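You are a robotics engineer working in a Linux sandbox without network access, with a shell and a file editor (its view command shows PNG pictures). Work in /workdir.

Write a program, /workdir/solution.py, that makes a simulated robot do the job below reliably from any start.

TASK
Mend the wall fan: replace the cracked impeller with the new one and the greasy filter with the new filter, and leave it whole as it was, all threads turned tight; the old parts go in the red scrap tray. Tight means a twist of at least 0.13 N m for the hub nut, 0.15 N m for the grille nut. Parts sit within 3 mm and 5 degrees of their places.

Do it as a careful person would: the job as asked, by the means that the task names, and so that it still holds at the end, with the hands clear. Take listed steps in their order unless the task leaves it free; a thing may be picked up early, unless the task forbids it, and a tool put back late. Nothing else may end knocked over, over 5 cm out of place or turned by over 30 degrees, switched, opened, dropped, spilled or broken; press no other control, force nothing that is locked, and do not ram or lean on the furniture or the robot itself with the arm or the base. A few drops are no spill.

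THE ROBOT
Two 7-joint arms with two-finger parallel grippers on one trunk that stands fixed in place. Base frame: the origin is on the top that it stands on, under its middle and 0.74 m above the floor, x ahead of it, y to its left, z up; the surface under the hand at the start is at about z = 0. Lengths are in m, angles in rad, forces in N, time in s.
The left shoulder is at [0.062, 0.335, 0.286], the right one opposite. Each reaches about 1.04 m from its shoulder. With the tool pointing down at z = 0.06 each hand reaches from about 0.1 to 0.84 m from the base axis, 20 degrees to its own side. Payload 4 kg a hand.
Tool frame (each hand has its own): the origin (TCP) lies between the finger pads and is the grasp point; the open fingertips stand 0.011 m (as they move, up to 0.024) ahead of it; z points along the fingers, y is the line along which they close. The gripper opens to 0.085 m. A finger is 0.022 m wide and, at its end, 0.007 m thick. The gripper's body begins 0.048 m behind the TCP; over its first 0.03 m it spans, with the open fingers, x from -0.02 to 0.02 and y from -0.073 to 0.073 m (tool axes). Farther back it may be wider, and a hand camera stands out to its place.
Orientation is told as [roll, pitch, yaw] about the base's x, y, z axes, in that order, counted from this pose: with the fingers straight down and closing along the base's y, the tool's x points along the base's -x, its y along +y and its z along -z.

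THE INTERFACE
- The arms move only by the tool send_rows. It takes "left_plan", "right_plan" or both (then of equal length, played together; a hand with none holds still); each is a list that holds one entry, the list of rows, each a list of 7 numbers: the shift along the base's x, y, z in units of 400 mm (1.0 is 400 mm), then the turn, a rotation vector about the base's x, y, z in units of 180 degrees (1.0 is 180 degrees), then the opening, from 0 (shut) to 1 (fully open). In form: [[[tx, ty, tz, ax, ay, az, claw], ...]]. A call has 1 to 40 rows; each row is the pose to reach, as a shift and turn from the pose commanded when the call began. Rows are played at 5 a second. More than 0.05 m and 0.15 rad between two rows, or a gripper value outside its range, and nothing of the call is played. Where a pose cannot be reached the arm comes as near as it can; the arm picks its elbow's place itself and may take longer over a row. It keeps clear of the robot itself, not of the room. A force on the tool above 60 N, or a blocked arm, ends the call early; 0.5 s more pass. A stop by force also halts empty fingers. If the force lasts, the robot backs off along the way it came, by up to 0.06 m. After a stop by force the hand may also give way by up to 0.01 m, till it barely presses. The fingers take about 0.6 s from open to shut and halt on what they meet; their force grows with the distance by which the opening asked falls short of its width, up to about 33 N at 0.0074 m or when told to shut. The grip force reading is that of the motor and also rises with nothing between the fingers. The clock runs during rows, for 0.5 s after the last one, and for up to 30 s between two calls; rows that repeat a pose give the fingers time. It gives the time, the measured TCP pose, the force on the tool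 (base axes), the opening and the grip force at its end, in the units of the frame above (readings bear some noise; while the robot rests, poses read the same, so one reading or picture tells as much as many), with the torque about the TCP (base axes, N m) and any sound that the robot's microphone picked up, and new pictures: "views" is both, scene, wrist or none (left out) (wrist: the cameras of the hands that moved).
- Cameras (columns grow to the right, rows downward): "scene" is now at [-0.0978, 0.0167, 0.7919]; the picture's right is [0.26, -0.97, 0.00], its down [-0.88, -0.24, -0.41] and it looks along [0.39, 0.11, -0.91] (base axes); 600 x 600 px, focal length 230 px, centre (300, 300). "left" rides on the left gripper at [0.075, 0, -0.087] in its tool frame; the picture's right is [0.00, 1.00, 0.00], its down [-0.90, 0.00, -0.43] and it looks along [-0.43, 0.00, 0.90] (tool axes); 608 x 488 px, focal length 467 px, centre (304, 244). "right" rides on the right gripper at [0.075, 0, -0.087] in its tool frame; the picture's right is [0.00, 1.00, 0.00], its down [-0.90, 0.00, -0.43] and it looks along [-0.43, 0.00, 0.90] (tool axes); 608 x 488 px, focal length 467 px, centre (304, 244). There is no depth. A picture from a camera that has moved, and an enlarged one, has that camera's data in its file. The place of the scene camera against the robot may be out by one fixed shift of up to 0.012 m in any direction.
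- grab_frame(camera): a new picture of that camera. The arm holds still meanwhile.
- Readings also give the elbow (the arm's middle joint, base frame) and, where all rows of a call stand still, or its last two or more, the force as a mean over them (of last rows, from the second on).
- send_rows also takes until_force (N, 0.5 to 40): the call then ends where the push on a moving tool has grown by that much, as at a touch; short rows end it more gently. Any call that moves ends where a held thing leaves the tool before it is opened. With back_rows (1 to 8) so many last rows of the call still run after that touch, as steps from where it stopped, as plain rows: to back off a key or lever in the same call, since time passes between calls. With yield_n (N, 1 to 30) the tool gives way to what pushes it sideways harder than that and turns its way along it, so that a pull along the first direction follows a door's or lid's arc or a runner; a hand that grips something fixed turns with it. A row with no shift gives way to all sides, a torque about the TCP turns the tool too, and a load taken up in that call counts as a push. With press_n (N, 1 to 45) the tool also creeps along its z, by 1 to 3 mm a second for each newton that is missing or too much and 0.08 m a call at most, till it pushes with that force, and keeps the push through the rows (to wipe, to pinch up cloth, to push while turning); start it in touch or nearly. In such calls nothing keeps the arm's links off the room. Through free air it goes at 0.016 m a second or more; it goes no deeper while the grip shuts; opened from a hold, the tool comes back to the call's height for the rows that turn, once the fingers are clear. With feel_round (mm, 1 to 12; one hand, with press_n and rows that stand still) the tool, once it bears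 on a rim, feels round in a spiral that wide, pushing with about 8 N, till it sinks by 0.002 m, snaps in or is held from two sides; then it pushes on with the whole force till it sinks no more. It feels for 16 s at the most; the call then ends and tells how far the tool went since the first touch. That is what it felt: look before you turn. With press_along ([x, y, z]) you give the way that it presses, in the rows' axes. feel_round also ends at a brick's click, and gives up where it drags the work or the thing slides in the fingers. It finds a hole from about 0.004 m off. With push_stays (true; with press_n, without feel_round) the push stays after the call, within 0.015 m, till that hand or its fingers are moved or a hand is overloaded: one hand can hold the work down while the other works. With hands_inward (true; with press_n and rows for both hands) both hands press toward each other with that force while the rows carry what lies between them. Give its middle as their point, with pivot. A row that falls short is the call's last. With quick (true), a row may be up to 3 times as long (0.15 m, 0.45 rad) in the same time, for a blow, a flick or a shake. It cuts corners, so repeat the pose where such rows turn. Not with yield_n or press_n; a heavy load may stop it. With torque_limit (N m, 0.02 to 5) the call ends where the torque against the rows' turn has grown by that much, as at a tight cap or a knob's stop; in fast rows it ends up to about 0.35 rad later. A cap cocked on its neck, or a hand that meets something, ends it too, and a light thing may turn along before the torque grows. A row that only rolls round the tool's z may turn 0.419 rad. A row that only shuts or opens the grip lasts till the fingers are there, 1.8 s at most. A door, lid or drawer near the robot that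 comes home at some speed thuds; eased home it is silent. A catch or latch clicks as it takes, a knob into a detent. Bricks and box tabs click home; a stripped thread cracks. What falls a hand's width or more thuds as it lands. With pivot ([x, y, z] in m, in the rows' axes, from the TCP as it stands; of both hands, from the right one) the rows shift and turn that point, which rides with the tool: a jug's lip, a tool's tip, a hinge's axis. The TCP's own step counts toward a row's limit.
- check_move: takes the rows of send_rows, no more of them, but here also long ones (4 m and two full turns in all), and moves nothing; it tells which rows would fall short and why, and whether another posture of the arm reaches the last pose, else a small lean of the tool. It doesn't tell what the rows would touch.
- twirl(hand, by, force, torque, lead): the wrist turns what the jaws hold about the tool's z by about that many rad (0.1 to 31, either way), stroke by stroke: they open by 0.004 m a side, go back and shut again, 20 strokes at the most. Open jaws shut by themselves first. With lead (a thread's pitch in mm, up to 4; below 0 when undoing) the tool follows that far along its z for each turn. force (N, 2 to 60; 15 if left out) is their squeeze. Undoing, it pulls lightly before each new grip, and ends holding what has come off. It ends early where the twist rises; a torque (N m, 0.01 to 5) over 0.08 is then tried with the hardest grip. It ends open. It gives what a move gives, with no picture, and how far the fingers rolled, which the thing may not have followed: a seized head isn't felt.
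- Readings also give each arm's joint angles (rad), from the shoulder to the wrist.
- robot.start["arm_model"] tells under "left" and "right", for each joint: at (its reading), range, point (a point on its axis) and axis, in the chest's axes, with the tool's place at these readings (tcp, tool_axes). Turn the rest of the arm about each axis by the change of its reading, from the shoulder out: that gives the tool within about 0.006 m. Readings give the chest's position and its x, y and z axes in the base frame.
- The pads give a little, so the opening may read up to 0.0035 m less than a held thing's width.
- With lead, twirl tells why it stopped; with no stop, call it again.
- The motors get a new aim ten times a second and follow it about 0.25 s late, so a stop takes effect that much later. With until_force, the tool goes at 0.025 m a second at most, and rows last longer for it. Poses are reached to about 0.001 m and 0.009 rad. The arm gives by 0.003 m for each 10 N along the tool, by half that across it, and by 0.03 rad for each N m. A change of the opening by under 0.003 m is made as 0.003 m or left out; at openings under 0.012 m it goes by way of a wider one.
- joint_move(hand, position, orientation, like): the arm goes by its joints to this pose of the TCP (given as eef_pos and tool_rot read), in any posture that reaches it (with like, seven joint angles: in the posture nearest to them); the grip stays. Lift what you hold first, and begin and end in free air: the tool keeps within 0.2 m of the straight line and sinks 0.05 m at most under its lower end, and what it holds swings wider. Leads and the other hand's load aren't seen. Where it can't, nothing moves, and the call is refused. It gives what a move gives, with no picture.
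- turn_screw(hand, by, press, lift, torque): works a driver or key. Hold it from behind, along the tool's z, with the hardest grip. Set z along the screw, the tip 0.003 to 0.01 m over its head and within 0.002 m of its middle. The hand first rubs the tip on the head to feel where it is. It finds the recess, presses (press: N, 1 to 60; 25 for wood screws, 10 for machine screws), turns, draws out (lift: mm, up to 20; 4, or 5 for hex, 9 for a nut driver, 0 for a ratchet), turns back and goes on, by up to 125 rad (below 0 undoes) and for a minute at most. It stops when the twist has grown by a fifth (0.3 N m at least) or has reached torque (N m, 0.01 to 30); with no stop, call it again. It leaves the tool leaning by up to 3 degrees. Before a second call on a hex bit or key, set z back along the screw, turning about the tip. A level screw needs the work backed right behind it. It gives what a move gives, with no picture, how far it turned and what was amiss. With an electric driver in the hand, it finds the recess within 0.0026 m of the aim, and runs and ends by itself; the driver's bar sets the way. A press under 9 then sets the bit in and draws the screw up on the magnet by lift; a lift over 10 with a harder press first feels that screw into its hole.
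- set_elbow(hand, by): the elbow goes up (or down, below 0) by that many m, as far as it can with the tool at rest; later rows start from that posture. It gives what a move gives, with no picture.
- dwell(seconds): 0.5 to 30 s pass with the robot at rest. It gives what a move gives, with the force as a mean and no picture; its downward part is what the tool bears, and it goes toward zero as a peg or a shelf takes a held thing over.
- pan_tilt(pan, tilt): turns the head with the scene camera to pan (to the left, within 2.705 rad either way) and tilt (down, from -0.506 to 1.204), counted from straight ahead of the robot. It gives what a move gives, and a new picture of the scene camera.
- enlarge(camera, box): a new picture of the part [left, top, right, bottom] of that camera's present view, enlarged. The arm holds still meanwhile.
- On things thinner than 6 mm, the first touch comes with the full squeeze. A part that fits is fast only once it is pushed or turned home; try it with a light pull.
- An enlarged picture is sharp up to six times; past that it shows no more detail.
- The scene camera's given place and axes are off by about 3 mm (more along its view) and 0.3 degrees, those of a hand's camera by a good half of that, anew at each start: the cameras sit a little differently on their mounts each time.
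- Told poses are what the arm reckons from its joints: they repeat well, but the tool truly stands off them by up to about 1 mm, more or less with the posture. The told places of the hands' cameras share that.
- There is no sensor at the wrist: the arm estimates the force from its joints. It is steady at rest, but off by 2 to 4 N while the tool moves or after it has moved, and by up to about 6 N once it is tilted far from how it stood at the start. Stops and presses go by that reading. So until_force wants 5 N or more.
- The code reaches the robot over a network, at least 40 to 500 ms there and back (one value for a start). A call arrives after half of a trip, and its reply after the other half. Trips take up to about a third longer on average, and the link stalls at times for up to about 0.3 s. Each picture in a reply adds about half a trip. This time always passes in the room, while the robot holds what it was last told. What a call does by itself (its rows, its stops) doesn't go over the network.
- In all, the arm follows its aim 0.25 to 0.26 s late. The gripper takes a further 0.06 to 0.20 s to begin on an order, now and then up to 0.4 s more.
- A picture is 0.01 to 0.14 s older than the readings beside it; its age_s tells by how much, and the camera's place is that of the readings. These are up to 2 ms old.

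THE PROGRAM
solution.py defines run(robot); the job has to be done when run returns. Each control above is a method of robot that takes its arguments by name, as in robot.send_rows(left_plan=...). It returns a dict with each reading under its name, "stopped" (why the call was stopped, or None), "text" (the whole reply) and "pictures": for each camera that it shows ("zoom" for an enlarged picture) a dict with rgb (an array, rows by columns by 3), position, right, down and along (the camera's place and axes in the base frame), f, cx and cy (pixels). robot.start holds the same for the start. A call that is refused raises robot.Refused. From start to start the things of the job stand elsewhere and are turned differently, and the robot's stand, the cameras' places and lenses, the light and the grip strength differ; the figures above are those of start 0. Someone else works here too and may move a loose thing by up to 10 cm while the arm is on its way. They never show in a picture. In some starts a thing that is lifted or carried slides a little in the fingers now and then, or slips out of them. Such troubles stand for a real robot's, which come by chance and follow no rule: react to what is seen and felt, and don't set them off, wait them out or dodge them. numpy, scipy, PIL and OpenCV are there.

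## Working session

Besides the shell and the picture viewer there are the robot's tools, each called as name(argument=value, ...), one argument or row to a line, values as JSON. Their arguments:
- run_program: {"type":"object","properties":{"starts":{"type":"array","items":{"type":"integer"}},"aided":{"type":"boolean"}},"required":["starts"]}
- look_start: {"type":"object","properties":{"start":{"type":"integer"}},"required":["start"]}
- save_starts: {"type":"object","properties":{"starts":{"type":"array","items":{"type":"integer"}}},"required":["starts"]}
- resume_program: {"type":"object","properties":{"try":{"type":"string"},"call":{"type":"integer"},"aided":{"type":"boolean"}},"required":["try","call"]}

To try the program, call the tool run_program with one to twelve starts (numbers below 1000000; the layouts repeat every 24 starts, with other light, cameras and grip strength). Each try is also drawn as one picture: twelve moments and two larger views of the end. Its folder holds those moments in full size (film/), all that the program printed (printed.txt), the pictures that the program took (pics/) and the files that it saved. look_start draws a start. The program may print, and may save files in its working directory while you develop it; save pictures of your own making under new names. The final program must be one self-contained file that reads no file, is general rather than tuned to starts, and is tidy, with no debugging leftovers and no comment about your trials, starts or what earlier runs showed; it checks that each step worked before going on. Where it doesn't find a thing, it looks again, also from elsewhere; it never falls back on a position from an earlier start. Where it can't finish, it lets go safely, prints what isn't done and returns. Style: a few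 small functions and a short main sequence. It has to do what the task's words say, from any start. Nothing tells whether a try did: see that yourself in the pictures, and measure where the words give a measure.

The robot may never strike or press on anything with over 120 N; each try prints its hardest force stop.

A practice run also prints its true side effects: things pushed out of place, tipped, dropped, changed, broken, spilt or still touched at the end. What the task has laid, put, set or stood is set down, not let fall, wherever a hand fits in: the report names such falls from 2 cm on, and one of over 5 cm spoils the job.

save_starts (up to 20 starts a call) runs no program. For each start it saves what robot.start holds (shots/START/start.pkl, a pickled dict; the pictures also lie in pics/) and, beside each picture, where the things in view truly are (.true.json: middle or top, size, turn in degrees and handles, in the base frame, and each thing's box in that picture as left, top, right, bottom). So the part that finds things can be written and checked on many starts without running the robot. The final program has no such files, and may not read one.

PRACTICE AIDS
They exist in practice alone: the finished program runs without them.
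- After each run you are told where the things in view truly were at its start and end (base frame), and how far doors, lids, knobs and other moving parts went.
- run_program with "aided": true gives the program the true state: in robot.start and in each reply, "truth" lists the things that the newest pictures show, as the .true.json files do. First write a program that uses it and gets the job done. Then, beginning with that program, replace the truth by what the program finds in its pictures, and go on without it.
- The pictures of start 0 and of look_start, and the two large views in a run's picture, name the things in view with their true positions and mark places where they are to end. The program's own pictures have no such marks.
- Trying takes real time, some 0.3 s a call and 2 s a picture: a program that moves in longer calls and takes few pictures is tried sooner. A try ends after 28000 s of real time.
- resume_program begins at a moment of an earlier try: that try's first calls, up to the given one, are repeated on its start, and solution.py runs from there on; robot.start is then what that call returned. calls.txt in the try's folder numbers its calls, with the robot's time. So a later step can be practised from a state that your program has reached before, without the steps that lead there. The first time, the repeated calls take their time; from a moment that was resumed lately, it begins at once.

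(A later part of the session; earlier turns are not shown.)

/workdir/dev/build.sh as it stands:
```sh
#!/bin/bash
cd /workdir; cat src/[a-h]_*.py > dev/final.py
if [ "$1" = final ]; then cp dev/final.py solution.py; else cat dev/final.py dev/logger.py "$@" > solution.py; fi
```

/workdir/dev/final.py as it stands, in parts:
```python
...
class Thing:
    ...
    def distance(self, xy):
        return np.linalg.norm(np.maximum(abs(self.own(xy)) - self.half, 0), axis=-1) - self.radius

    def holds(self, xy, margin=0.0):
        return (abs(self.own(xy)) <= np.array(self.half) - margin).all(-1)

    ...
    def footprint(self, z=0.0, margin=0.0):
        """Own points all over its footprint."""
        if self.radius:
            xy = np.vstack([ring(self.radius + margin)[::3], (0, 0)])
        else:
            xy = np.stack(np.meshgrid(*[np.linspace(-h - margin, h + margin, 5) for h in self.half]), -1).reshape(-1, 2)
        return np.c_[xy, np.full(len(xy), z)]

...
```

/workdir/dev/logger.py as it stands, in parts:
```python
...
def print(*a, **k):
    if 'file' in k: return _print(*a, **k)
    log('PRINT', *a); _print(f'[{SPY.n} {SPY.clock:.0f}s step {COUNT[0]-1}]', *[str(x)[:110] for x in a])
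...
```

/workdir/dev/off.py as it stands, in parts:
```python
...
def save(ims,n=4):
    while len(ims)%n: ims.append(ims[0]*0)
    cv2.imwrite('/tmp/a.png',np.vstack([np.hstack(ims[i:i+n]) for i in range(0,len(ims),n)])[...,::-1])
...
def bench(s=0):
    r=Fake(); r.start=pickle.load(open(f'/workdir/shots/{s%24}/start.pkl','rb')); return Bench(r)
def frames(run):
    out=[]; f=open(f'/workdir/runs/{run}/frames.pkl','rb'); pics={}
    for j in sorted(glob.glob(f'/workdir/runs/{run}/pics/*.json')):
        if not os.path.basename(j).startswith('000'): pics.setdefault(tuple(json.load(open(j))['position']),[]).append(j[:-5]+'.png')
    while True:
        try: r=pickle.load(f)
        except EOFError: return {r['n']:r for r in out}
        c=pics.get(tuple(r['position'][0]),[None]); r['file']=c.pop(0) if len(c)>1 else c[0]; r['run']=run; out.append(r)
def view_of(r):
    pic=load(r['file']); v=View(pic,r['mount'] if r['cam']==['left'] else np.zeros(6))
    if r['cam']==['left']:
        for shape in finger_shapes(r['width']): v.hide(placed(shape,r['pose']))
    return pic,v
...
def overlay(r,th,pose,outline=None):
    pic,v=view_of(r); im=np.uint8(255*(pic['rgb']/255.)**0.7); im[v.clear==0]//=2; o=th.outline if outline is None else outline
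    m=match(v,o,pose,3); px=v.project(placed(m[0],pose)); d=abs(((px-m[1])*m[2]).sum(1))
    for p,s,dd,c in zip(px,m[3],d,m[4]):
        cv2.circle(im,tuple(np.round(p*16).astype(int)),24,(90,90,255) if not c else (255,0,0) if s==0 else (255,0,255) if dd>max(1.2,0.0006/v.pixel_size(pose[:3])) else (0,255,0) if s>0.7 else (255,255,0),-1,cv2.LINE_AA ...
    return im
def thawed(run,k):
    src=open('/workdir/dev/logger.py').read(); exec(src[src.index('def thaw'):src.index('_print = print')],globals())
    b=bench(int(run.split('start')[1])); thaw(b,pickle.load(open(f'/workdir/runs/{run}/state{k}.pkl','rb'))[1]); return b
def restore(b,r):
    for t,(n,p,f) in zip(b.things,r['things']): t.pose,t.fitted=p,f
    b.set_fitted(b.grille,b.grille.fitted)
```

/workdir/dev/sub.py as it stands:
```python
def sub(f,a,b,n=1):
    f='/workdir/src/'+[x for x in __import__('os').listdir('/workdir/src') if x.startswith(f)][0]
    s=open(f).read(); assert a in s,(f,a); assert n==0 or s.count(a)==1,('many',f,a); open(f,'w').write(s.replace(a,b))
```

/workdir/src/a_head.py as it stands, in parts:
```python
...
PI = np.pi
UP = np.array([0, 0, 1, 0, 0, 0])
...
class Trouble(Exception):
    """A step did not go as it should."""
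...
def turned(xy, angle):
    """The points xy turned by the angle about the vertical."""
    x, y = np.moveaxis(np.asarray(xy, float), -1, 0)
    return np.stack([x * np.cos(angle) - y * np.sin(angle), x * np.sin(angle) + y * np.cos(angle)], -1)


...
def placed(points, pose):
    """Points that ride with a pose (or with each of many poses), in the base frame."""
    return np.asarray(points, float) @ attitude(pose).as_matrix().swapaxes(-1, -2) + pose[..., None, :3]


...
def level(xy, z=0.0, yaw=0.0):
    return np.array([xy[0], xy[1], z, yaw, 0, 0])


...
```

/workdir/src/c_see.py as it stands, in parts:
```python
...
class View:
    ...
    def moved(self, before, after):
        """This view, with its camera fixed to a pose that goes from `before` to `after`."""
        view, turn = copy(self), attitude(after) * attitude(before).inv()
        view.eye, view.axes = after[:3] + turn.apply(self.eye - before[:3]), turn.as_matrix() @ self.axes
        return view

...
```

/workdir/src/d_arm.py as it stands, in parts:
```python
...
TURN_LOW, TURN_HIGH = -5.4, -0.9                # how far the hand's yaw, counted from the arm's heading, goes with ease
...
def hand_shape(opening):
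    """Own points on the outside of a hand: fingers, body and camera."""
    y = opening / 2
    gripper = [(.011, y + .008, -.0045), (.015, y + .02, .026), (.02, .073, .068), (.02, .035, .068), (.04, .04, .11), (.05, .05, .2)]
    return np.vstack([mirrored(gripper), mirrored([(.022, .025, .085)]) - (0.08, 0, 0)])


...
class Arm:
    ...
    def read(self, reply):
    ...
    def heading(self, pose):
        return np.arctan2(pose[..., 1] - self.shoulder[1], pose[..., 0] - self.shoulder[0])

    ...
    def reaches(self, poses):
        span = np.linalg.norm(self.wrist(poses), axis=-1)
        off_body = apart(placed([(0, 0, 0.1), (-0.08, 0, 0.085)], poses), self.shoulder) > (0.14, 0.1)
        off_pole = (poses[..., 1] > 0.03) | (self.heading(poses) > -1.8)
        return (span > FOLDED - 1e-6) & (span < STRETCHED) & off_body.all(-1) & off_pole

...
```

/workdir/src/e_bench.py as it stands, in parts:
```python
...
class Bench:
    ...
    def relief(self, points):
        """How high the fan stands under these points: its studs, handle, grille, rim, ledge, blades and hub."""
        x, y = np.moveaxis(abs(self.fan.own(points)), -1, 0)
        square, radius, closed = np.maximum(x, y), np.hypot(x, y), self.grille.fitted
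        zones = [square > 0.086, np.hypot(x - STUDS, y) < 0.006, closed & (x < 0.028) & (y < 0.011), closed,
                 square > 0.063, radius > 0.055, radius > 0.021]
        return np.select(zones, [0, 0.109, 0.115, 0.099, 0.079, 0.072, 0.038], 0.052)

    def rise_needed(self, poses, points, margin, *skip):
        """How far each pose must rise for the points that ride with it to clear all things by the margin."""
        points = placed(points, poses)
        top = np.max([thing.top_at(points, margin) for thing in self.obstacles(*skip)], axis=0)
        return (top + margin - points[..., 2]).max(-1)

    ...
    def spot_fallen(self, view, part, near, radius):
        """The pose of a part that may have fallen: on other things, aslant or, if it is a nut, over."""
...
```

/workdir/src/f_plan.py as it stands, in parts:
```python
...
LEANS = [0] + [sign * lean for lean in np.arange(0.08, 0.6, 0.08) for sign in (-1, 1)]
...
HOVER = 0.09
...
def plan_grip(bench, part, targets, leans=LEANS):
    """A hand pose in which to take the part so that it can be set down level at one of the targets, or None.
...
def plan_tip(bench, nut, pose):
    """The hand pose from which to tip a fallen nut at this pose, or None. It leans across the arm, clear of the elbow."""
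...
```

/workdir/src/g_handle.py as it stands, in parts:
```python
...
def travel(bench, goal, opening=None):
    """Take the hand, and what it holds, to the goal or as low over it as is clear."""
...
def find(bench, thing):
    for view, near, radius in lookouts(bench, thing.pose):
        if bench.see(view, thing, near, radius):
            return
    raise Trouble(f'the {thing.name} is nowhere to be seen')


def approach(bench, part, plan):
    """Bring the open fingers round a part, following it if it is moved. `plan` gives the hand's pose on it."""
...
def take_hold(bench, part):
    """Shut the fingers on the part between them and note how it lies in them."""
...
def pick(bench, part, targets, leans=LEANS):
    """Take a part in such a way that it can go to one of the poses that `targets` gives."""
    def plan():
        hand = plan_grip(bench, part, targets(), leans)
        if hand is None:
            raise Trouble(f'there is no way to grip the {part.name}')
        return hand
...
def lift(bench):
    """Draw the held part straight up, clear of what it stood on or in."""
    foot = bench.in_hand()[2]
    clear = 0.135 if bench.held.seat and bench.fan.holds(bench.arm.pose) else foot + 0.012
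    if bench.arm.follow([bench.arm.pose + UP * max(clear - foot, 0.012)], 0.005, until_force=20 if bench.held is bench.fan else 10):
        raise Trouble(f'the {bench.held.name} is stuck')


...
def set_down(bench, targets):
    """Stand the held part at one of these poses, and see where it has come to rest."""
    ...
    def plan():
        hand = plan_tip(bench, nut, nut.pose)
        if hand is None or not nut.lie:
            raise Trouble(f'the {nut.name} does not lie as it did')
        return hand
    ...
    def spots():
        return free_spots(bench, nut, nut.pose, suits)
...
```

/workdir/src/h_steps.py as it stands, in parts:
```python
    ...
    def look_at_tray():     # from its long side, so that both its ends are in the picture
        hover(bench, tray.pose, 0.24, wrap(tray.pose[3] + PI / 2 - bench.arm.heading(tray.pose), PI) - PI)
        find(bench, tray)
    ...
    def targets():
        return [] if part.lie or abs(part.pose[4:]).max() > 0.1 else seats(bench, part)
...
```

run_program(
  starts=[60,61,62,63,64,65,66,67,68,69,70,71],
)

```text
start 60: the program ran to its end; ended at 1679 s after 465 calls; force stops 0; side effects: none; picture: runs/056_start60/film.png
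truly, at the start (base frame, m): fan housing middle [0.275, 0.365, 0.055], turned -119.0 degrees; new impeller middle [0.131, 0.198, 0.012], turned 79.0 degrees; new filter middle [0.167, 0.014, 0.011], turned -135.0 degrees; fan grille middle [0.275, 0.365, 0.097], turned -119.0 degrees; grille nut middle [0.311, 0.429, 0.107], turned -119.0 degrees; grille nut middle [0.239, 0.3, 0.107], turned -119.0 degrees; greasy filter middle [0.275, 0.365, 0.083], turned -119.0 degrees; red scrap tray top [0.566, 0.481, 0.004], turned -135.0 degrees; red scrap tray middle [0.566, 0.481, 0.013], turned -135.0 degrees; leaflet middle [0.598, 0.123, 0.133], turned -135.0 degrees
truly, at the end (base frame, m): fan housing middle [0.275, 0.365, 0.055], turned -119.0 degrees; new filter middle [0.275, 0.366, 0.083], turned -119.0 degrees; fan grille middle [0.275, 0.365, 0.097], turned -119.0 degrees; grille nut middle [0.311, 0.43, 0.107], turned 5.0 degrees; grille nut middle [0.239, 0.301, 0.107], turned 1.0 degrees; cracked impeller middle [0.611, 0.525, 0.016], turned -94.0 degrees; greasy filter middle [0.521, 0.436, 0.015], turned -45.0 degrees; red scrap tray top [0.566, 0.481, 0.004], turned -135.0 degrees
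The fan is mended.

start 61: the program ran to its end; ended at 1778 s after 479 calls; force stops 0; side effects: none; picture: runs/056_start61/film.png
truly, at the start (base frame, m): fan housing middle [0.252, 0.4, 0.055], turned -132.0 degrees; new impeller middle [0.193, 0.078, 0.012], turned 143.0 degrees; new filter middle [0.107, -0.097, 0.011], turned -73.0 degrees; fan grille middle [0.252, 0.4, 0.097], turned -132.0 degrees; grille nut middle [0.301, 0.455, 0.107], turned -132.0 degrees; grille nut middle [0.202, 0.344, 0.107], turned -132.0 degrees; greasy filter middle [0.252, 0.4, 0.083], turned -132.0 degrees; red scrap tray top [0.566, 0.481, 0.004], turned -135.0 degrees; leaflet middle [0.554, 0.172, 0.133], turned -138.0 degrees; red scrap tray middle [0.566, 0.481, 0.013], turned -135.0 degrees
truly, at the end (base frame, m): fan housing middle [0.248, 0.402, 0.055], turned -132.0 degrees; new filter middle [0.248, 0.401, 0.083], turned 48.0 degrees; fan grille middle [0.249, 0.401, 0.097], turned -132.0 degrees; grille nut middle [0.297, 0.457, 0.107], turned 9.0 degrees; grille nut middle [0.199, 0.346, 0.107], turned -1.0 degrees; cracked impeller middle [0.612, 0.524, 0.016], turned -35.0 degrees; greasy filter middle [0.521, 0.436, 0.015], turned -135.0 degrees; red scrap tray top [0.566, 0.481, 0.004], turned -135.0 degrees
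The fan is mended.

start 62: the program ran to its end; ended at 1601 s after 474 calls; force stops 0; side effects: none; picture: runs/056_start62/film.png
truly, at the start (base frame, m): fan housing middle [0.248, 0.414, 0.055], turned -117.0 degrees; new impeller middle [0.126, 0.162, 0.012], turned -26.0 degrees; new filter middle [0.155, -0.034, 0.011], turned 129.0 degrees; fan grille middle [0.248, 0.414, 0.097], turned -117.0 degrees; grille nut middle [0.281, 0.48, 0.107], turned -117.0 degrees; grille nut middle [0.214, 0.348, 0.107], turned -117.0 degrees; greasy filter middle [0.248, 0.414, 0.083], turned -117.0 degrees; red scrap tray top [0.566, 0.481, 0.004], turned -135.0 degrees; leaflet middle [0.549, 0.167, 0.133], turned -131.0 degrees; red scrap tray middle [0.566, 0.481, 0.013], turned -135.0 degrees
truly, at the end (base frame, m): fan housing middle [0.25, 0.415, 0.055], turned -117.0 degrees; new filter middle [0.25, 0.415, 0.083], turned -116.0 degrees; fan grille middle [0.25, 0.415, 0.097], turned -117.0 degrees; grille nut middle [0.283, 0.481, 0.107], turned 8.0 degrees; grille nut middle [0.217, 0.349, 0.107], turned 23.0 degrees; cracked impeller middle [0.612, 0.526, 0.016], turned -36.0 degrees; greasy filter middle [0.52, 0.435, 0.015], turned -45.0 degrees; red scrap tray top [0.566, 0.481, 0.004], turned -135.0 degrees
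The fan is mended.

start 63: the program ran to its end; ended at 1801 s after 477 calls; force stops 0; side effects: none; picture: runs/056_start63/film.png
truly, at the start (base frame, m): fan housing middle [0.301, 0.288, 0.055], turned -95.0 degrees; new impeller middle [0.162, -0.027, 0.012], turned -98.0 degrees; new filter middle [0.079, 0.143, 0.011], turned 70.0 degrees; fan grille middle [0.301, 0.288, 0.097], turned -95.0 degrees; grille nut middle [0.308, 0.362, 0.107], turned -95.0 degrees; grille nut middle [0.295, 0.214, 0.107], turned -95.0 degrees; greasy filter middle [0.301, 0.288, 0.083], turned -95.0 degrees; red scrap tray top [0.566, 0.481, 0.004], turned -135.0 degrees; leaflet middle [0.574, 0.13, 0.133], turned -146.0 degrees; red scrap tray middle [0.566, 0.481, 0.013], turned -135.0 degrees
truly, at the end (base frame, m): fan housing middle [0.303, 0.291, 0.055], turned -95.0 degrees; new filter middle [0.303, 0.292, 0.083], turned 85.0 degrees; fan grille middle [0.303, 0.291, 0.097], turned -95.0 degrees; grille nut middle [0.309, 0.365, 0.107], turned 44.0 degrees; grille nut middle [0.297, 0.217, 0.107], turned 21.0 degrees; cracked impeller middle [0.614, 0.526, 0.016], turned -7.0 degrees; greasy filter middle [0.52, 0.435, 0.015], turned -45.0 degrees; red scrap tray top [0.566, 0.481, 0.004], turned -135.0 degrees
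The fan is mended.

start 64: the program ran to its end; ended at 1672 s after 486 calls; force stops 0; side effects: none; picture: runs/056_start64/film.png
truly, at the start (base frame, m): fan housing middle [0.17, 0.152, 0.055], turned -120.0 degrees; new impeller middle [0.297, -0.072, 0.012], turned 4.0 degrees; new filter middle [0.23, -0.244, 0.011], turned 167.0 degrees; fan grille middle [0.17, 0.152, 0.097], turned -120.0 degrees; grille nut middle [0.207, 0.216, 0.107], turned -120.0 degrees; grille nut middle [0.132, 0.088, 0.107], turned -120.0 degrees; greasy filter middle [0.17, 0.152, 0.083], turned -120.0 degrees; red scrap tray top [0.26, 0.44, 0.004], turned -90.0 degrees; leaflet middle [0.484, 0.243, 0.133], turned -86.0 degrees; red scrap tray middle [0.26, 0.44, 0.013], turned -90.0 degrees
truly, at the end (base frame, m): fan housing middle [0.168, 0.153, 0.055], turned -120.0 degrees; new filter middle [0.168, 0.153, 0.083], turned -120.0 degrees; fan grille middle [0.168, 0.153, 0.097], turned -120.0 degrees; grille nut middle [0.206, 0.216, 0.107], turned 73.0 degrees; grille nut middle [0.131, 0.089, 0.107], turned 40.0 degrees; cracked impeller middle [0.26, 0.376, 0.016], turned -58.0 degrees; greasy filter middle [0.26, 0.504, 0.015], turned 0.0 degrees; red scrap tray top [0.26, 0.44, 0.004], turned -90.0 degrees
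Trouble: there is nothing between the fingers
The fan is mended.

start 65: the program ran to its end; ended at 1603 s after 483 calls; force stops 0; side effects: none; picture: runs/056_start65/film.png
truly, at the start (base frame, m): fan housing middle [0.164, 0.068, 0.055], turned -90.0 degrees; new impeller middle [0.315, -0.123, 0.012], turned 103.0 degrees; new filter middle [0.274, -0.283, 0.011], turned 6.0 degrees; fan grille middle [0.164, 0.068, 0.097], turned -90.0 degrees; grille nut middle [0.164, 0.142, 0.107], turned -90.0 degrees; grille nut middle [0.163, -0.006, 0.107], turned -90.0 degrees; greasy filter middle [0.164, 0.068, 0.083], turned -90.0 degrees; red scrap tray top [0.26, 0.34, 0.004], turned -90.0 degrees; leaflet middle [0.505, 0.05, 0.133], turned -89.0 degrees; red scrap tray middle [0.26, 0.34, 0.013], turned -90.0 degrees
truly, at the end (base frame, m): fan housing middle [0.164, 0.068, 0.055], turned -90.0 degrees; new filter middle [0.165, 0.068, 0.083], turned -90.0 degrees; fan grille middle [0.164, 0.068, 0.097], turned -90.0 degrees; grille nut middle [0.165, 0.142, 0.107], turned 69.0 degrees; grille nut middle [0.164, -0.006, 0.107], turned 32.0 degrees; cracked impeller middle [0.27, 0.275, 0.016], turned -41.0 degrees; greasy filter middle [0.259, 0.405, 0.015], turned 0.0 degrees; red scrap tray top [0.26, 0.34, 0.004], turned -90.0 degrees
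Trouble: there is nothing between the fingers
The fan is mended.

start 66: the program ran to its end; ended at 1582 s after 462 calls; force stops 0; side effects: none; picture: runs/056_start66/film.png
truly, at the start (base frame, m): fan housing middle [0.282, 0.369, 0.055], turned -151.0 degrees; new impeller middle [0.341, 0.146, 0.012], turned -137.0 degrees; new filter middle [0.131, -0.061, 0.011], turned 32.0 degrees; fan grille middle [0.282, 0.369, 0.097], turned -151.0 degrees; grille nut middle [0.347, 0.405, 0.107], turned -151.0 degrees; grille nut middle [0.218, 0.333, 0.107], turned -151.0 degrees; greasy filter middle [0.282, 0.369, 0.083], turned -151.0 degrees; red scrap tray top [0.566, 0.481, 0.004], turned -135.0 degrees; leaflet middle [0.574, 0.099, 0.133], turned -130.0 degrees; red scrap tray middle [0.566, 0.481, 0.013], turned -135.0 degrees
truly, at the end (base frame, m): fan housing middle [0.281, 0.368, 0.055], turned -151.0 degrees; new filter middle [0.281, 0.37, 0.083], turned 29.0 degrees; fan grille middle [0.281, 0.368, 0.097], turned -151.0 degrees; grille nut middle [0.346, 0.404, 0.107], turned -16.0 degrees; grille nut middle [0.217, 0.332, 0.107], turned -12.0 degrees; cracked impeller middle [0.521, 0.435, 0.016], turned -22.0 degrees; greasy filter middle [0.611, 0.525, 0.015], turned -45.0 degrees; red scrap tray top [0.566, 0.481, 0.004], turned -135.0 degrees
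The fan is mended.

start 67: the program ran to its end; ended at 1620 s after 463 calls; force stops 0; side effects: none; picture: runs/056_start67/film.png
truly, at the start (base frame, m): fan housing middle [0.303, 0.354, 0.055], turned -131.0 degrees; new impeller middle [0.137, 0.136, 0.012], turned 148.0 degrees; new filter middle [0.138, -0.107, 0.011], turned -105.0 degrees; fan grille middle [0.303, 0.354, 0.097], turned -131.0 degrees; grille nut middle [0.352, 0.41, 0.107], turned -131.0 degrees; grille nut middle [0.254, 0.298, 0.107], turned -131.0 degrees; greasy filter middle [0.303, 0.354, 0.083], turned -131.0 degrees; red scrap tray top [0.566, 0.481, 0.004], turned -135.0 degrees; leaflet middle [0.479, 0.093, 0.133], turned -137.0 degrees; red scrap tray middle [0.566, 0.481, 0.013], turned -135.0 degrees
truly, at the end (base frame, m): fan housing middle [0.302, 0.355, 0.055], turned -131.0 degrees; new filter middle [0.302, 0.354, 0.083], turned 50.0 degrees; fan grille middle [0.303, 0.355, 0.097], turned -131.0 degrees; grille nut middle [0.351, 0.412, 0.107], turned -9.0 degrees; grille nut middle [0.254, 0.299, 0.107], turned -5.0 degrees; cracked impeller middle [0.611, 0.524, 0.016], turned -54.0 degrees; greasy filter middle [0.52, 0.434, 0.015], turned -135.0 degrees; red scrap tray top [0.566, 0.481, 0.004], turned -135.0 degrees
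The fan is mended.

start 68: the program ran to its end; ended at 1723 s after 452 calls; force stops 0; side effects: none; picture: runs/056_start68/film.png
truly, at the start (base frame, m): fan housing middle [0.167, 0.148, 0.055], turned -59.0 degrees; new impeller middle [0.052, -0.127, 0.012], turned 66.0 degrees; new filter middle [0.346, -0.229, 0.011], turned 38.0 degrees; fan grille middle [0.167, 0.148, 0.097], turned -59.0 degrees; grille nut middle [0.128, 0.211, 0.107], turned -59.0 degrees; grille nut middle [0.206, 0.084, 0.107], turned -59.0 degrees; greasy filter middle [0.167, 0.148, 0.083], turned -59.0 degrees; red scrap tray top [0.26, 0.44, 0.004], turned -90.0 degrees; leaflet middle [0.524, 0.172, 0.133], turned -88.0 degrees; red scrap tray middle [0.26, 0.44, 0.013], turned -90.0 degrees
truly, at the end (base frame, m): fan housing middle [0.17, 0.148, 0.055], turned -58.0 degrees; new filter middle [0.17, 0.148, 0.083], turned 122.0 degrees; fan grille middle [0.17, 0.148, 0.097], turned -58.0 degrees; grille nut middle [0.13, 0.211, 0.107], turned 73.0 degrees; grille nut middle [0.209, 0.086, 0.107], turned 77.0 degrees; cracked impeller middle [0.259, 0.377, 0.016], turned 35.0 degrees; greasy filter middle [0.259, 0.504, 0.015], turned 90.0 degrees; red scrap tray top [0.26, 0.44, 0.004], turned -90.0 degrees
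The fan is mended.

start 69: the program ran to its end; ended at 942 s after 297 calls; force stops 0; side effects: wf impeller old was dropped, not set down; picture: runs/056_start69/film.png
truly, at the start (base frame, m): fan housing middle [0.15, 0.174, 0.055], turned -88.0 degrees; new impeller middle [0.264, -0.013, 0.012], turned -7.0 degrees; new filter middle [0.203, -0.236, 0.011], turned -66.0 degrees; fan grille middle [0.15, 0.174, 0.097], turned -88.0 degrees; grille nut middle [0.147, 0.248, 0.107], turned -88.0 degrees; grille nut middle [0.152, 0.1, 0.107], turned -88.0 degrees; greasy filter middle [0.15, 0.174, 0.083], turned -88.0 degrees; red scrap tray top [0.26, 0.49, 0.004], turned -90.0 degrees; leaflet middle [0.521, 0.159, 0.133], turned -95.0 degrees; red scrap tray middle [0.26, 0.49, 0.013], turned -90.0 degrees
truly, at the end (base frame, m): fan housing middle [0.287, 0.154, 0.055], turned -87.0 degrees; new impeller middle [0.264, -0.013, 0.012], turned -7.0 degrees; new filter middle [0.203, -0.236, 0.011], turned -66.0 degrees; fan grille middle [0.481, 0.514, 0.018], turned 0.0 degrees; hub nut middle [0.141, -0.005, 0.009], turned -50.0 degrees; grille nut middle [0.161, -0.105, 0.008], turned -115.0 degrees; grille nut middle [0.321, -0.146, 0.008], turned -79.0 degrees; cracked impeller middle [0.212, 0.419, 0.02], turned 178.0 degrees; greasy filter middle [0.26, 0.555, 0.015], turned 0.0 degrees; red scrap tray top [0.26, 0.49, 0.004], turned -90.0 degrees
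Trouble: there is nothing between the fingers
Trouble: there is nothing between the fingers
Trouble: there is nothing between the fingers
Trouble: there is nothing between the fingers
Trouble: there is nothing between the fingers
Trouble: there is nothing between the fingers
Not done: scrap the cracked impeller; fit the new impeller; tighten the hub nut; fit the new filter; fit the grille; tighten the first grille nut; tighten the second grille nut; put the fan back

start 70: the program ran to its end; ended at 1834 s after 527 calls; force stops 0; side effects: none; picture: runs/056_start70/film.png
truly, at the start (base frame, m): fan housing middle [0.065, 0.166, 0.055], turned -84.0 degrees; new impeller middle [0.184, -0.033, 0.012], turned -148.0 degrees; new filter middle [0.191, -0.226, 0.011], turned -171.0 degrees; fan grille middle [0.065, 0.166, 0.097], turned -84.0 degrees; grille nut middle [0.058, 0.24, 0.107], turned -84.0 degrees; grille nut middle [0.072, 0.093, 0.107], turned -84.0 degrees; greasy filter middle [0.065, 0.166, 0.083], turned -84.0 degrees; red scrap tray top [0.26, 0.34, 0.004], turned -90.0 degrees; leaflet middle [0.511, -0.001, 0.133], turned -98.0 degrees; red scrap tray middle [0.26, 0.34, 0.013], turned -90.0 degrees
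truly, at the end (base frame, m): fan housing middle [0.066, 0.166, 0.055], turned -85.0 degrees; new filter middle [0.067, 0.166, 0.083], turned -84.0 degrees; fan grille middle [0.067, 0.166, 0.097], turned -85.0 degrees; grille nut middle [0.059, 0.24, 0.107], turned 61.0 degrees; grille nut middle [0.073, 0.093, 0.107], turned 58.0 degrees; cracked impeller middle [0.259, 0.404, 0.016], turned 159.0 degrees; greasy filter middle [0.26, 0.276, 0.015], turned -180.0 degrees; red scrap tray top [0.26, 0.34, 0.004], turned -90.0 degrees
The fan is mended.

start 71: the program ran to its end; ended at 1700 s after 541 calls; force stops 0; side effects: none; picture: runs/056_start71/film.png
truly, at the start (base frame, m): fan housing middle [0.238, 0.263, 0.055], turned -104.0 degrees; new impeller middle [0.185, 0.039, 0.012], turned 85.0 degrees; new filter middle [0.12, -0.122, 0.011], turned 178.0 degrees; fan grille middle [0.238, 0.263, 0.097], turned -104.0 degrees; grille nut middle [0.257, 0.334, 0.107], turned -104.0 degrees; grille nut middle [0.22, 0.191, 0.107], turned -104.0 degrees; greasy filter middle [0.238, 0.263, 0.083], turned -104.0 degrees; red scrap tray top [0.26, 0.54, 0.004], turned -90.0 degrees; leaflet middle [0.536, 0.178, 0.133], turned -84.0 degrees; red scrap tray middle [0.26, 0.54, 0.013], turned -90.0 degrees
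truly, at the end (base frame, m): fan housing middle [0.238, 0.261, 0.055], turned -104.0 degrees; new filter middle [0.237, 0.26, 0.083], turned -105.0 degrees; fan grille middle [0.239, 0.261, 0.097], turned -104.0 degrees; grille nut middle [0.256, 0.332, 0.107], turned -47.0 degrees; grille nut middle [0.219, 0.189, 0.107], turned 21.0 degrees; cracked impeller middle [0.261, 0.476, 0.016], turned -3.0 degrees; greasy filter middle [0.26, 0.604, 0.015], turned 0.0 degrees; red scrap tray top [0.26, 0.54, 0.004], turned -90.0 degrees
Trouble: there is nothing between the fingers
Trouble: there is nothing between the fingers
The fan is mended.
```

```bash
cd /workdir; cat dev/seq.py; sed -n '205,300p' runs/056_start69/calls.txt | cut -c1-200 | head -100
```

```text
"""seq.py RUN [from to]: calls and camera places of an unlogged run."""
import sys,json,glob,os,numpy as np
run=sys.argv[1]; a,b=(int(x) for x in sys.argv[2:4]) if len(sys.argv)>2 else (0,9999)
calls=[l.split() for l in open(f'/workdir/runs/{run}/calls.txt')]
pics=[f for f in sorted(glob.glob(f'/workdir/runs/{run}/pics/*.json')) if not os.path.basename(f).startswith('000')]
k=0; line=''; t0=0
for n,t,_,name in calls:
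    if name in('grab_frame','pan_tilt'):
        j=json.load(open(pics[k])); j=j.get('camera',j) if isinstance(j.get('camera'),dict) else j
        if a<=int(n)<=b: print(n,t,line,'|',os.path.basename(pics[k])[:-5],np.round(j['position'],3))
        k+=1; line=''
    else: line+=name[0]+f'{float(t)-t0:.0f} '
    t0=float(t)
205 777.8 s grab_frame
206 781.4 s send_rows
207 783.2 s joint_move
208 784.3 s send_rows
209 787.7 s send_rows
210 787.8 s grab_frame
211 788.6 s send_rows
212 792.9 s send_rows
213 794.2 s send_rows
214 795.8 s send_rows
215 795.8 s grab_frame
216 798.5 s send_rows
217 800.7 s send_rows
218 803.0 s joint_move
219 803.1 s grab_frame
220 806.0 s send_rows
221 808.4 s send_rows
222 810.8 s joint_move
223 810.8 s grab_frame
224 812.8 s send_rows
225 813.6 s send_rows
226 818.1 s send_rows
227 818.2 s grab_frame
228 819.4 s send_rows
229 819.5 s grab_frame
230 824.6 s send_rows
231 825.6 s send_rows
232 828.9 s send_rows
233 829.9 s send_rows
234 830.6 s send_rows
235 832.6 s joint_move
236 834.3 s send_rows
237 834.4 s grab_frame
238 839.0 s send_rows
239 839.0 s grab_frame
240 842.8 s send_rows
241 842.9 s grab_frame
242 846.2 s send_rows
243 846.9 s send_rows
244 851.3 s send_rows
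245 851.3 s grab_frame
246 852.8 s send_rows
247 854.0 s send_rows
248 855.3 s send_rows
249 858.3 s send_rows
250 858.4 s grab_frame
251 862.2 s send_rows
252 864.4 s joint_move
253 864.5 s grab_frame
254 867.7 s send_rows
255 868.4 s send_rows
256 872.6 s send_rows
257 872.6 s grab_frame
258 874.3 s send_rows
259 875.5 s send_rows
260 876.8 s send_rows
261 879.8 s send_rows
262 879.8 s grab_frame
263 883.7 s send_rows
264 883.8 s grab_frame
265 886.7 s send_rows
266 887.5 s send_rows
267 891.9 s send_rows
268 891.9 s grab_frame
269 893.4 s send_rows
270 894.5 s send_rows
271 895.9 s send_rows
272 898.9 s send_rows
273 898.9 s grab_frame
274 902.8 s send_rows
275 902.8 s grab_frame
276 905.6 s send_rows
277 906.4 s send_rows
278 910.5 s send_rows
279 910.6 s grab_frame
280 911.9 s send_rows
281 912.9 s send_rows
282 914.2 s send_rows
283 916.8 s send_rows
284 916.8 s grab_frame
285 920.2 s send_rows
286 920.3 s grab_frame
287 923.6 s send_rows
288 924.4 s send_rows
289 928.5 s send_rows
290 928.6 s grab_frame
291 930.0 s send_rows
292 931.0 s send_rows
293 932.4 s send_rows
294 934.1 s send_rows
295 936.2 s joint_move
296 939.3 s send_rows
297 942.0 s joint_move
```

View /workdir/runs/056_start69/film.png

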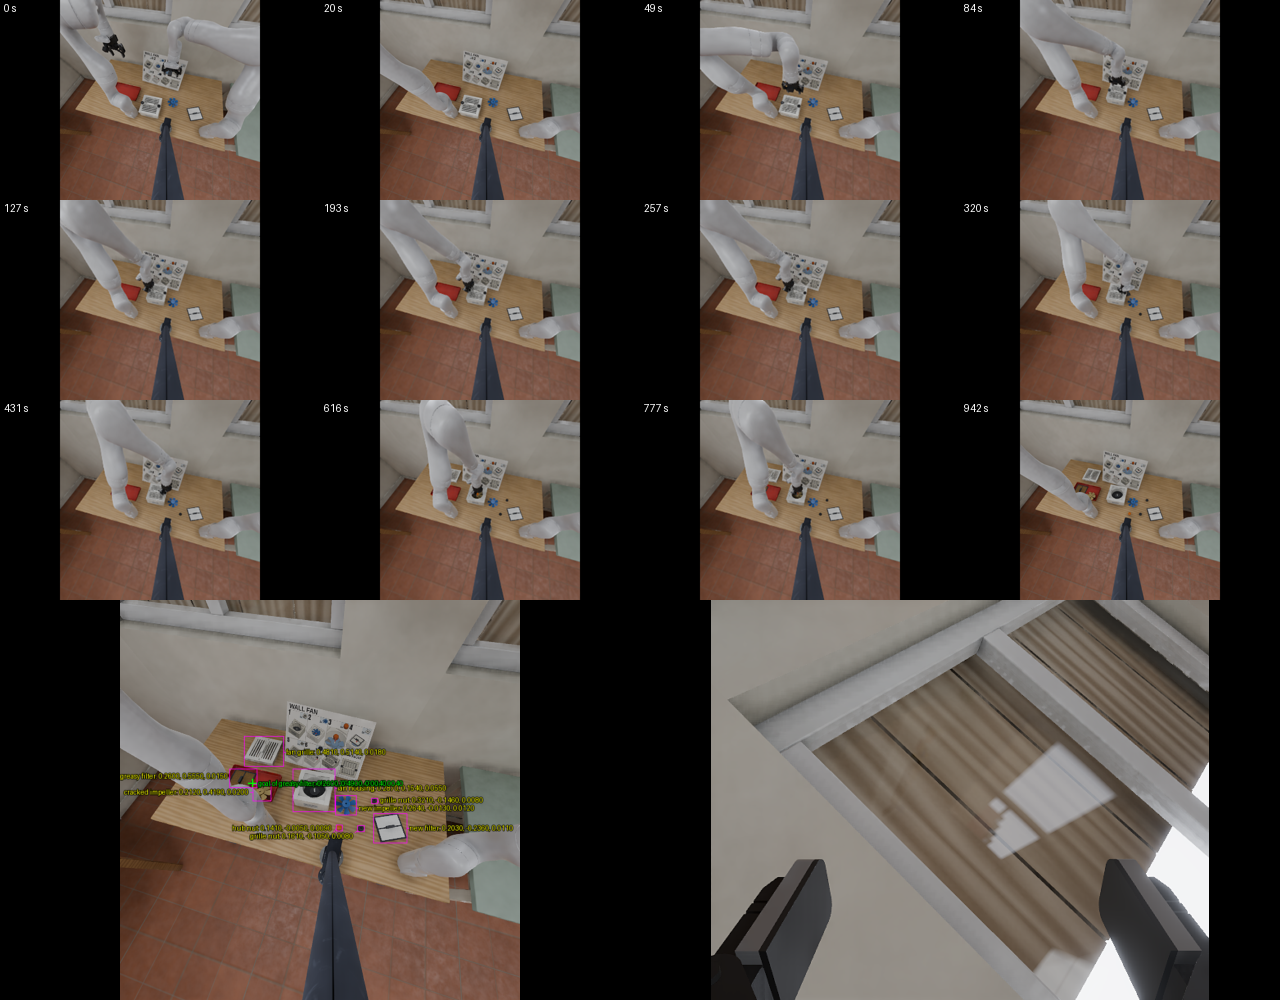

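```bash
cd /workdir && python3 dev/seq.py 056_start69 222 262; cat dev/mont.py
```

```text
223 810.8 s3 s2 j2  | 266_left [0.324 0.1   0.258]
227 818.2 s2 s1 s4  | 271_left [0.323 0.099 0.16 ]
229 819.5 s1  | 273_left [0.323 0.099 0.161]
237 834.4 s5 s1 s3 s1 s1 j2 s2  | 281_left [0.316 0.308 0.307]
239 839.0 s5  | 283_left [0.354 0.491 0.348]
241 842.9 s4  | 285_left [0.274 0.51  0.222]
245 851.3 s3 s1 s4  | 289_left [0.274 0.511 0.13 ]
250 858.4 s2 s1 s1 s3  | 294_left [0.354 0.491 0.348]
253 864.5 s4 j2  | 298_left [0.273 0.511 0.22 ]
257 872.6 s3 s1 s4  | 302_left [0.267 0.512 0.129]
262 879.8 s2 s1 s1 s3  | 307_left [0.354 0.491 0.347]
import sys
from PIL import Image
def mont(files, out, cols=2, scale=1.0):
    ims=[Image.open(f).convert('RGB') for f in files]
    if scale!=1: ims=[i.resize((int(i.width*scale),int(i.height*scale)),Image.LANCZOS) for i in ims]
    w=max(i.width for i in ims); h=max(i.height for i in ims)
    rows=(len(ims)+cols-1)//cols
    W=Image.new('RGB',(w*cols,h*rows))
    for k,im in enumerate(ims): W.paste(im,((k%cols)*w,(k//cols)*h))
    W.save(out)
if __name__=='__main__':
    mont(sys.argv[4:], sys.argv[1], int(sys.argv[2]), float(sys.argv[3]))
```

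```bash
cd /workdir && P=runs/056_start69/pics; python3 dev/mont.py /tmp/a.png 3 0.8 $P/273_left.png $P/281_left.png $P/283_left.png $P/285_left.png $P/289_left.png $P/302_left.png
```

```text
(no output)
```

View /tmp/a.png

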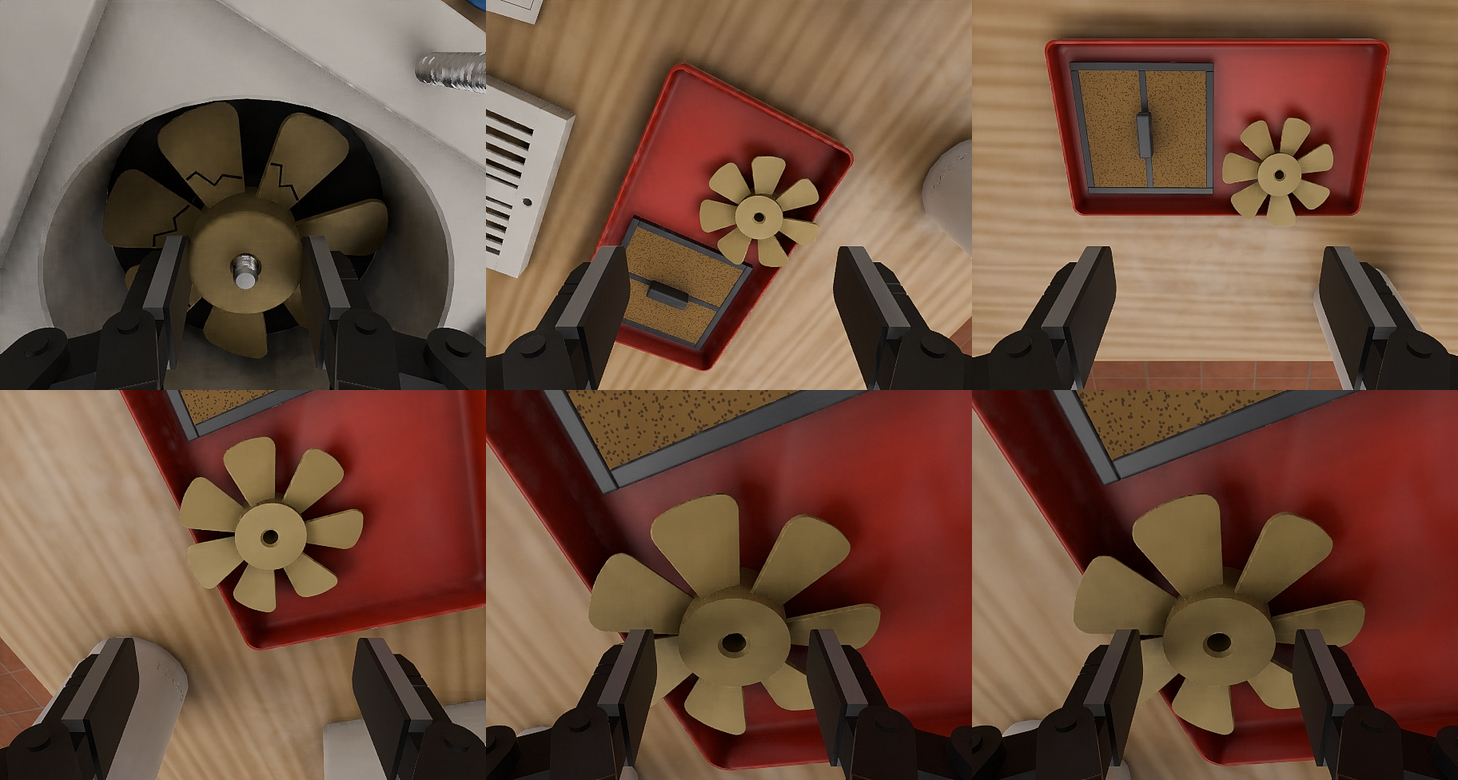

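```bash
cd /workdir && python3 - <<'EOF'
import sys; sys.path.insert(0,'dev')
from sub import sub
sub('b','''    lie: int = 0                # which of these it does
''','''    lie: int = 0                # which of these it does; 1 also for an impeller that is held by a blade
    offset: float = 0.0         # how far from its middle, along the hand's x, it is held then
''')
sub('e','''        """How high the fan stands under these points: its studs, handle, grille, rim, ledge, blades and hub."""
''','''        """How high the tray stands under these points, or the fan's studs, handle, grille, rim, ledge, blades and hub."""
''')
sub('e','''        return np.select(zones, [0, 0.109,''','''        tray = np.select([self.tray.holds(points, 0.01), self.tray.distance(points) < 0.002], [0.004, self.tray.height])
        return np.select(zones, [tray, 0.109,''')
sub('f','''    if part.pitch:      # a nut is taken with the edge of the pads, away from what the hand leans away from
        hands[:, :2] += turned([0.005 * np.sign(lean) + 0.004 * lean, 0], hands[:, 3])
''','''    # A nut is taken with the edge of the pads, away from what the hand leans away from.
    hands[:, :2] += turned([0.005 * np.sign(lean) + 0.004 * lean if part.pitch else part.offset, 0], hands[:, 3])
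''')
sub('f','''def tipping(nut, hand):''','''def plan_blade_grip(bench, impeller):
    """A hand pose on the tip of a blade of a fallen impeller, or None if no blade stands clear enough for that."""
    arm, shape, grips = bench.arm, hand_shape(BLADE + 0.013), []
    for yaw, side, lean in product(np.arange(7) * impeller.period, (-1, 1), LEANS):
        left, right = placed(np.c_[turned([(0.046, 0.0127), (0.046, -0.0155)], yaw), (0.007, 0.007)], impeller.pose)
        turn = (np.arctan2(*(left - right)[1::-1]) - side * PI / 2 - arm.heading(left)) % (2 * PI) - 2 * PI
        hand = np.r_[(left + right) / 2, arm.heading(left) + turn, lean, 0]
        hand[:3] = placed([(0.006 * side, 0, -0.007)], hand)[0]
        points = placed(shape, hand)
        room = (points[:, 2] - bench.relief(points)).min()
        if TURN_LOW < turn < TURN_HIGH and room > 0.002 and arm.reaches(np.array([hand, hand + UP * HOVER])).all():
            if bench.rise_needed(hand, shape, 0.003, impeller, bench.fan, bench.tray) < 0:
                grips.append((3 * abs(lean) + 0.1 * abs(turn + PI) + 0.3 * (side < 0) - 50 * hand[2], hand))
    return min(grips, key=lambda grip: grip[0], default=(0, None))[1]


def tipping(nut, hand):''')
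sub('f','''HOVER = 0.09
''','''HOVER = 0.09
BLADE = 0.028                                        # the width of an impeller's blade
''')
sub('g','''def approach(bench, part, plan):
    """Bring the open fingers round a part, following it if it is moved. `plan` gives the hand's pose on it."""
    arm = bench.arm
    for _ in range(6):
        above, opening = plan() + UP * HOVER, part.width + (0.013 if part.radius or part.pitch else 0.024)
        travel(bench, above, opening + 0.02)
        find(bench, part)
        hand = plan()
''','''def approach(bench, part, plan, width=None):
    """Bring the open fingers round a part, following it if it is moved. `plan` gives the hand's pose on it, or None."""
    def grip():
        hand = plan()
        if hand is None:
            raise Trouble(f'there is no way to grip the {part.name}')
        return hand
    arm = bench.arm
    for _ in range(6):
        above, opening = grip() + UP * HOVER, (width or part.width) + (0.013 if part.radius or part.pitch else 0.024)
        travel(bench, above, opening + 0.02)
        find(bench, part)
        hand = grip()
''')
sub('g','''    def plan():
        hand = plan_grip(bench, part, targets(), leans)
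        if hand is None:
            raise Trouble(f'there is no way to grip the {part.name}')
        return hand
    if plan_grip(bench, part, targets(), leans) is None:
        find(bench, part)
    approach(bench, part, plan)
    take_hold(bench, part)
    lift(bench)
''','''    def plan():
        return plan_grip(bench, part, targets(), leans)
    if plan() is None:
        find(bench, part)
    approach(bench, part, plan)
    take_hold(bench, part)
    lift(bench)


def pick_by_blade(bench, impeller):
    """Take a fallen impeller by a blade, if one stands clear; it is then carried as it hangs. Tell whether it was taken."""
    arm, impeller.lie, impeller.offset = bench.arm, 0, 0.0
    if impeller.fitted or plan_blade_grip(bench, impeller) is None:
        return False
    impeller.lie = 1
    approach(bench, impeller, lambda: plan_blade_grip(bench, impeller), BLADE)
    arm.grip(0)
    lowest = placed(impeller.footprint(), impeller.pose)[:, 2].min() - 0.006
    bench.held, bench.hold = impeller, (level(impeller.pose, lowest, impeller.pose[3]), arm.pose)
    impeller.offset = turned((arm.pose - impeller.pose)[:2], -arm.pose[3])[0]
    lift(bench)
    if impeller.pose[2] - lowest > 0.022:
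        raise Trouble(f'the {impeller.name} hangs too steeply to be laid in the tray')
    return True
''')
sub('g','''    def plan():
        hand = plan_tip(bench, nut, nut.pose)
        if hand is None or not nut.lie:
            raise Trouble(f'the {nut.name} does not lie as it did')
        return hand
    arm = bench.arm
    approach(bench, nut, plan)
''','''    arm = bench.arm
    approach(bench, nut, lambda: plan_tip(bench, nut, nut.pose) if nut.lie else None)
''')
sub('h','''    pick(bench, part, spots)
    set_down(bench, spots())
    look_at_tray()
''','''    if not (part.radius and pick_by_blade(bench, part)):
        pick(bench, part, spots)
    set_down(bench, spots())
    look_at_tray()
''')
EOF
dev/build.sh final; cat > /tmp/t.py <<'EOF'
exec(open('/workdir/dev/off.py').read())
for run,ns in (('055_start10',(293,297,300)),('055_start19',(367,))):
    F=frames(run); b=thawed(run,8); b.troubled=True
    keys=[k for k in F if k>=(285 if '10' in run else 355)][:7]; ims=[]
    for n in keys:
        r=F[n]; restore(b,r); p=b.old_impeller; pic,v=view_of(r); p.fitted=False
        t=[t for t in r['truth'] or [] if t['name']=='cracked impeller' and 'centre' in t]
        pose=b.spot_fallen(v,p,level(b.fan.pose),0.12)
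        print(run,n,pose,t and (t[0]['centre'],t[0]['tilt']))
        if pose is not None:
            p.pose=pose; print('    grip',plan_blade_grip(b,p))
        ims.append(cv2.resize(overlay(r,p,pose) if pose is not None else pic['rgb'],None,fx=0.65,fy=0.65,interpolation=cv2.INTER_AREA))
    ALL=globals().get('ALL',[])+ims[1:5]
save(ALL,4)
EOF
python3 /tmp/t.py
```

```text
055_start10 285 [ 0.3251  0.307   0.029  -0.1588  0.0073 -0.0028] ([0.326, 0.306, 0.04], 0)
    grip None
055_start10 293 [ 0.326   0.3074  0.0565 -0.3128  0.8677 -0.3238] ([0.336, 0.307, 0.064], 53)
    grip [ 0.2986  0.2967  0.0897 -2.9255  0.      0.    ]
055_start10 297 None ([0.336, 0.307, 0.064], 53)
055_start10 299 [0.3262 0.3077 0.0568 0.9602 0.6758 0.6372] ([0.336, 0.307, 0.064], 53)
    grip [ 0.298   0.2971  0.0896 -2.9308  0.      0.    ]
055_start10 306 [0.3268 0.3077 0.057  0.9686 0.6803 0.6441] ([0.336, 0.308, 0.064], 53)
    grip [ 0.2989  0.2971  0.0899 -2.9278  0.      0.    ]
055_start10 308 [0.3263 0.3079 0.0566 0.966  0.679  0.649 ] ([0.336, 0.308, 0.064], 53)
    grip [ 0.2985  0.2972  0.0896 -2.9337  0.      0.    ]
055_start10 315 [0.3267 0.3078 0.0569 0.9706 0.6815 0.6449] ([0.336, 0.308, 0.064], 53)
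    grip [ 0.299   0.2971  0.0899 -2.9264  0.      0.    ]
055_start19 355 None ([0.341, 0.334, 0.062], 119)
055_start19 357 None ([0.341, 0.334, 0.062], 119)
055_start19 359 None ([0.341, 0.334, 0.062], 119)
055_start19 361 None ([0.341, 0.334, 0.062], 119)
055_start19 363 None ([0.341, 0.334, 0.062], 119)
055_start19 367 None ([0.341, 0.334, 0.062], 119)
055_start19 372 None ([0.341, 0.334, 0.062], 119)
```

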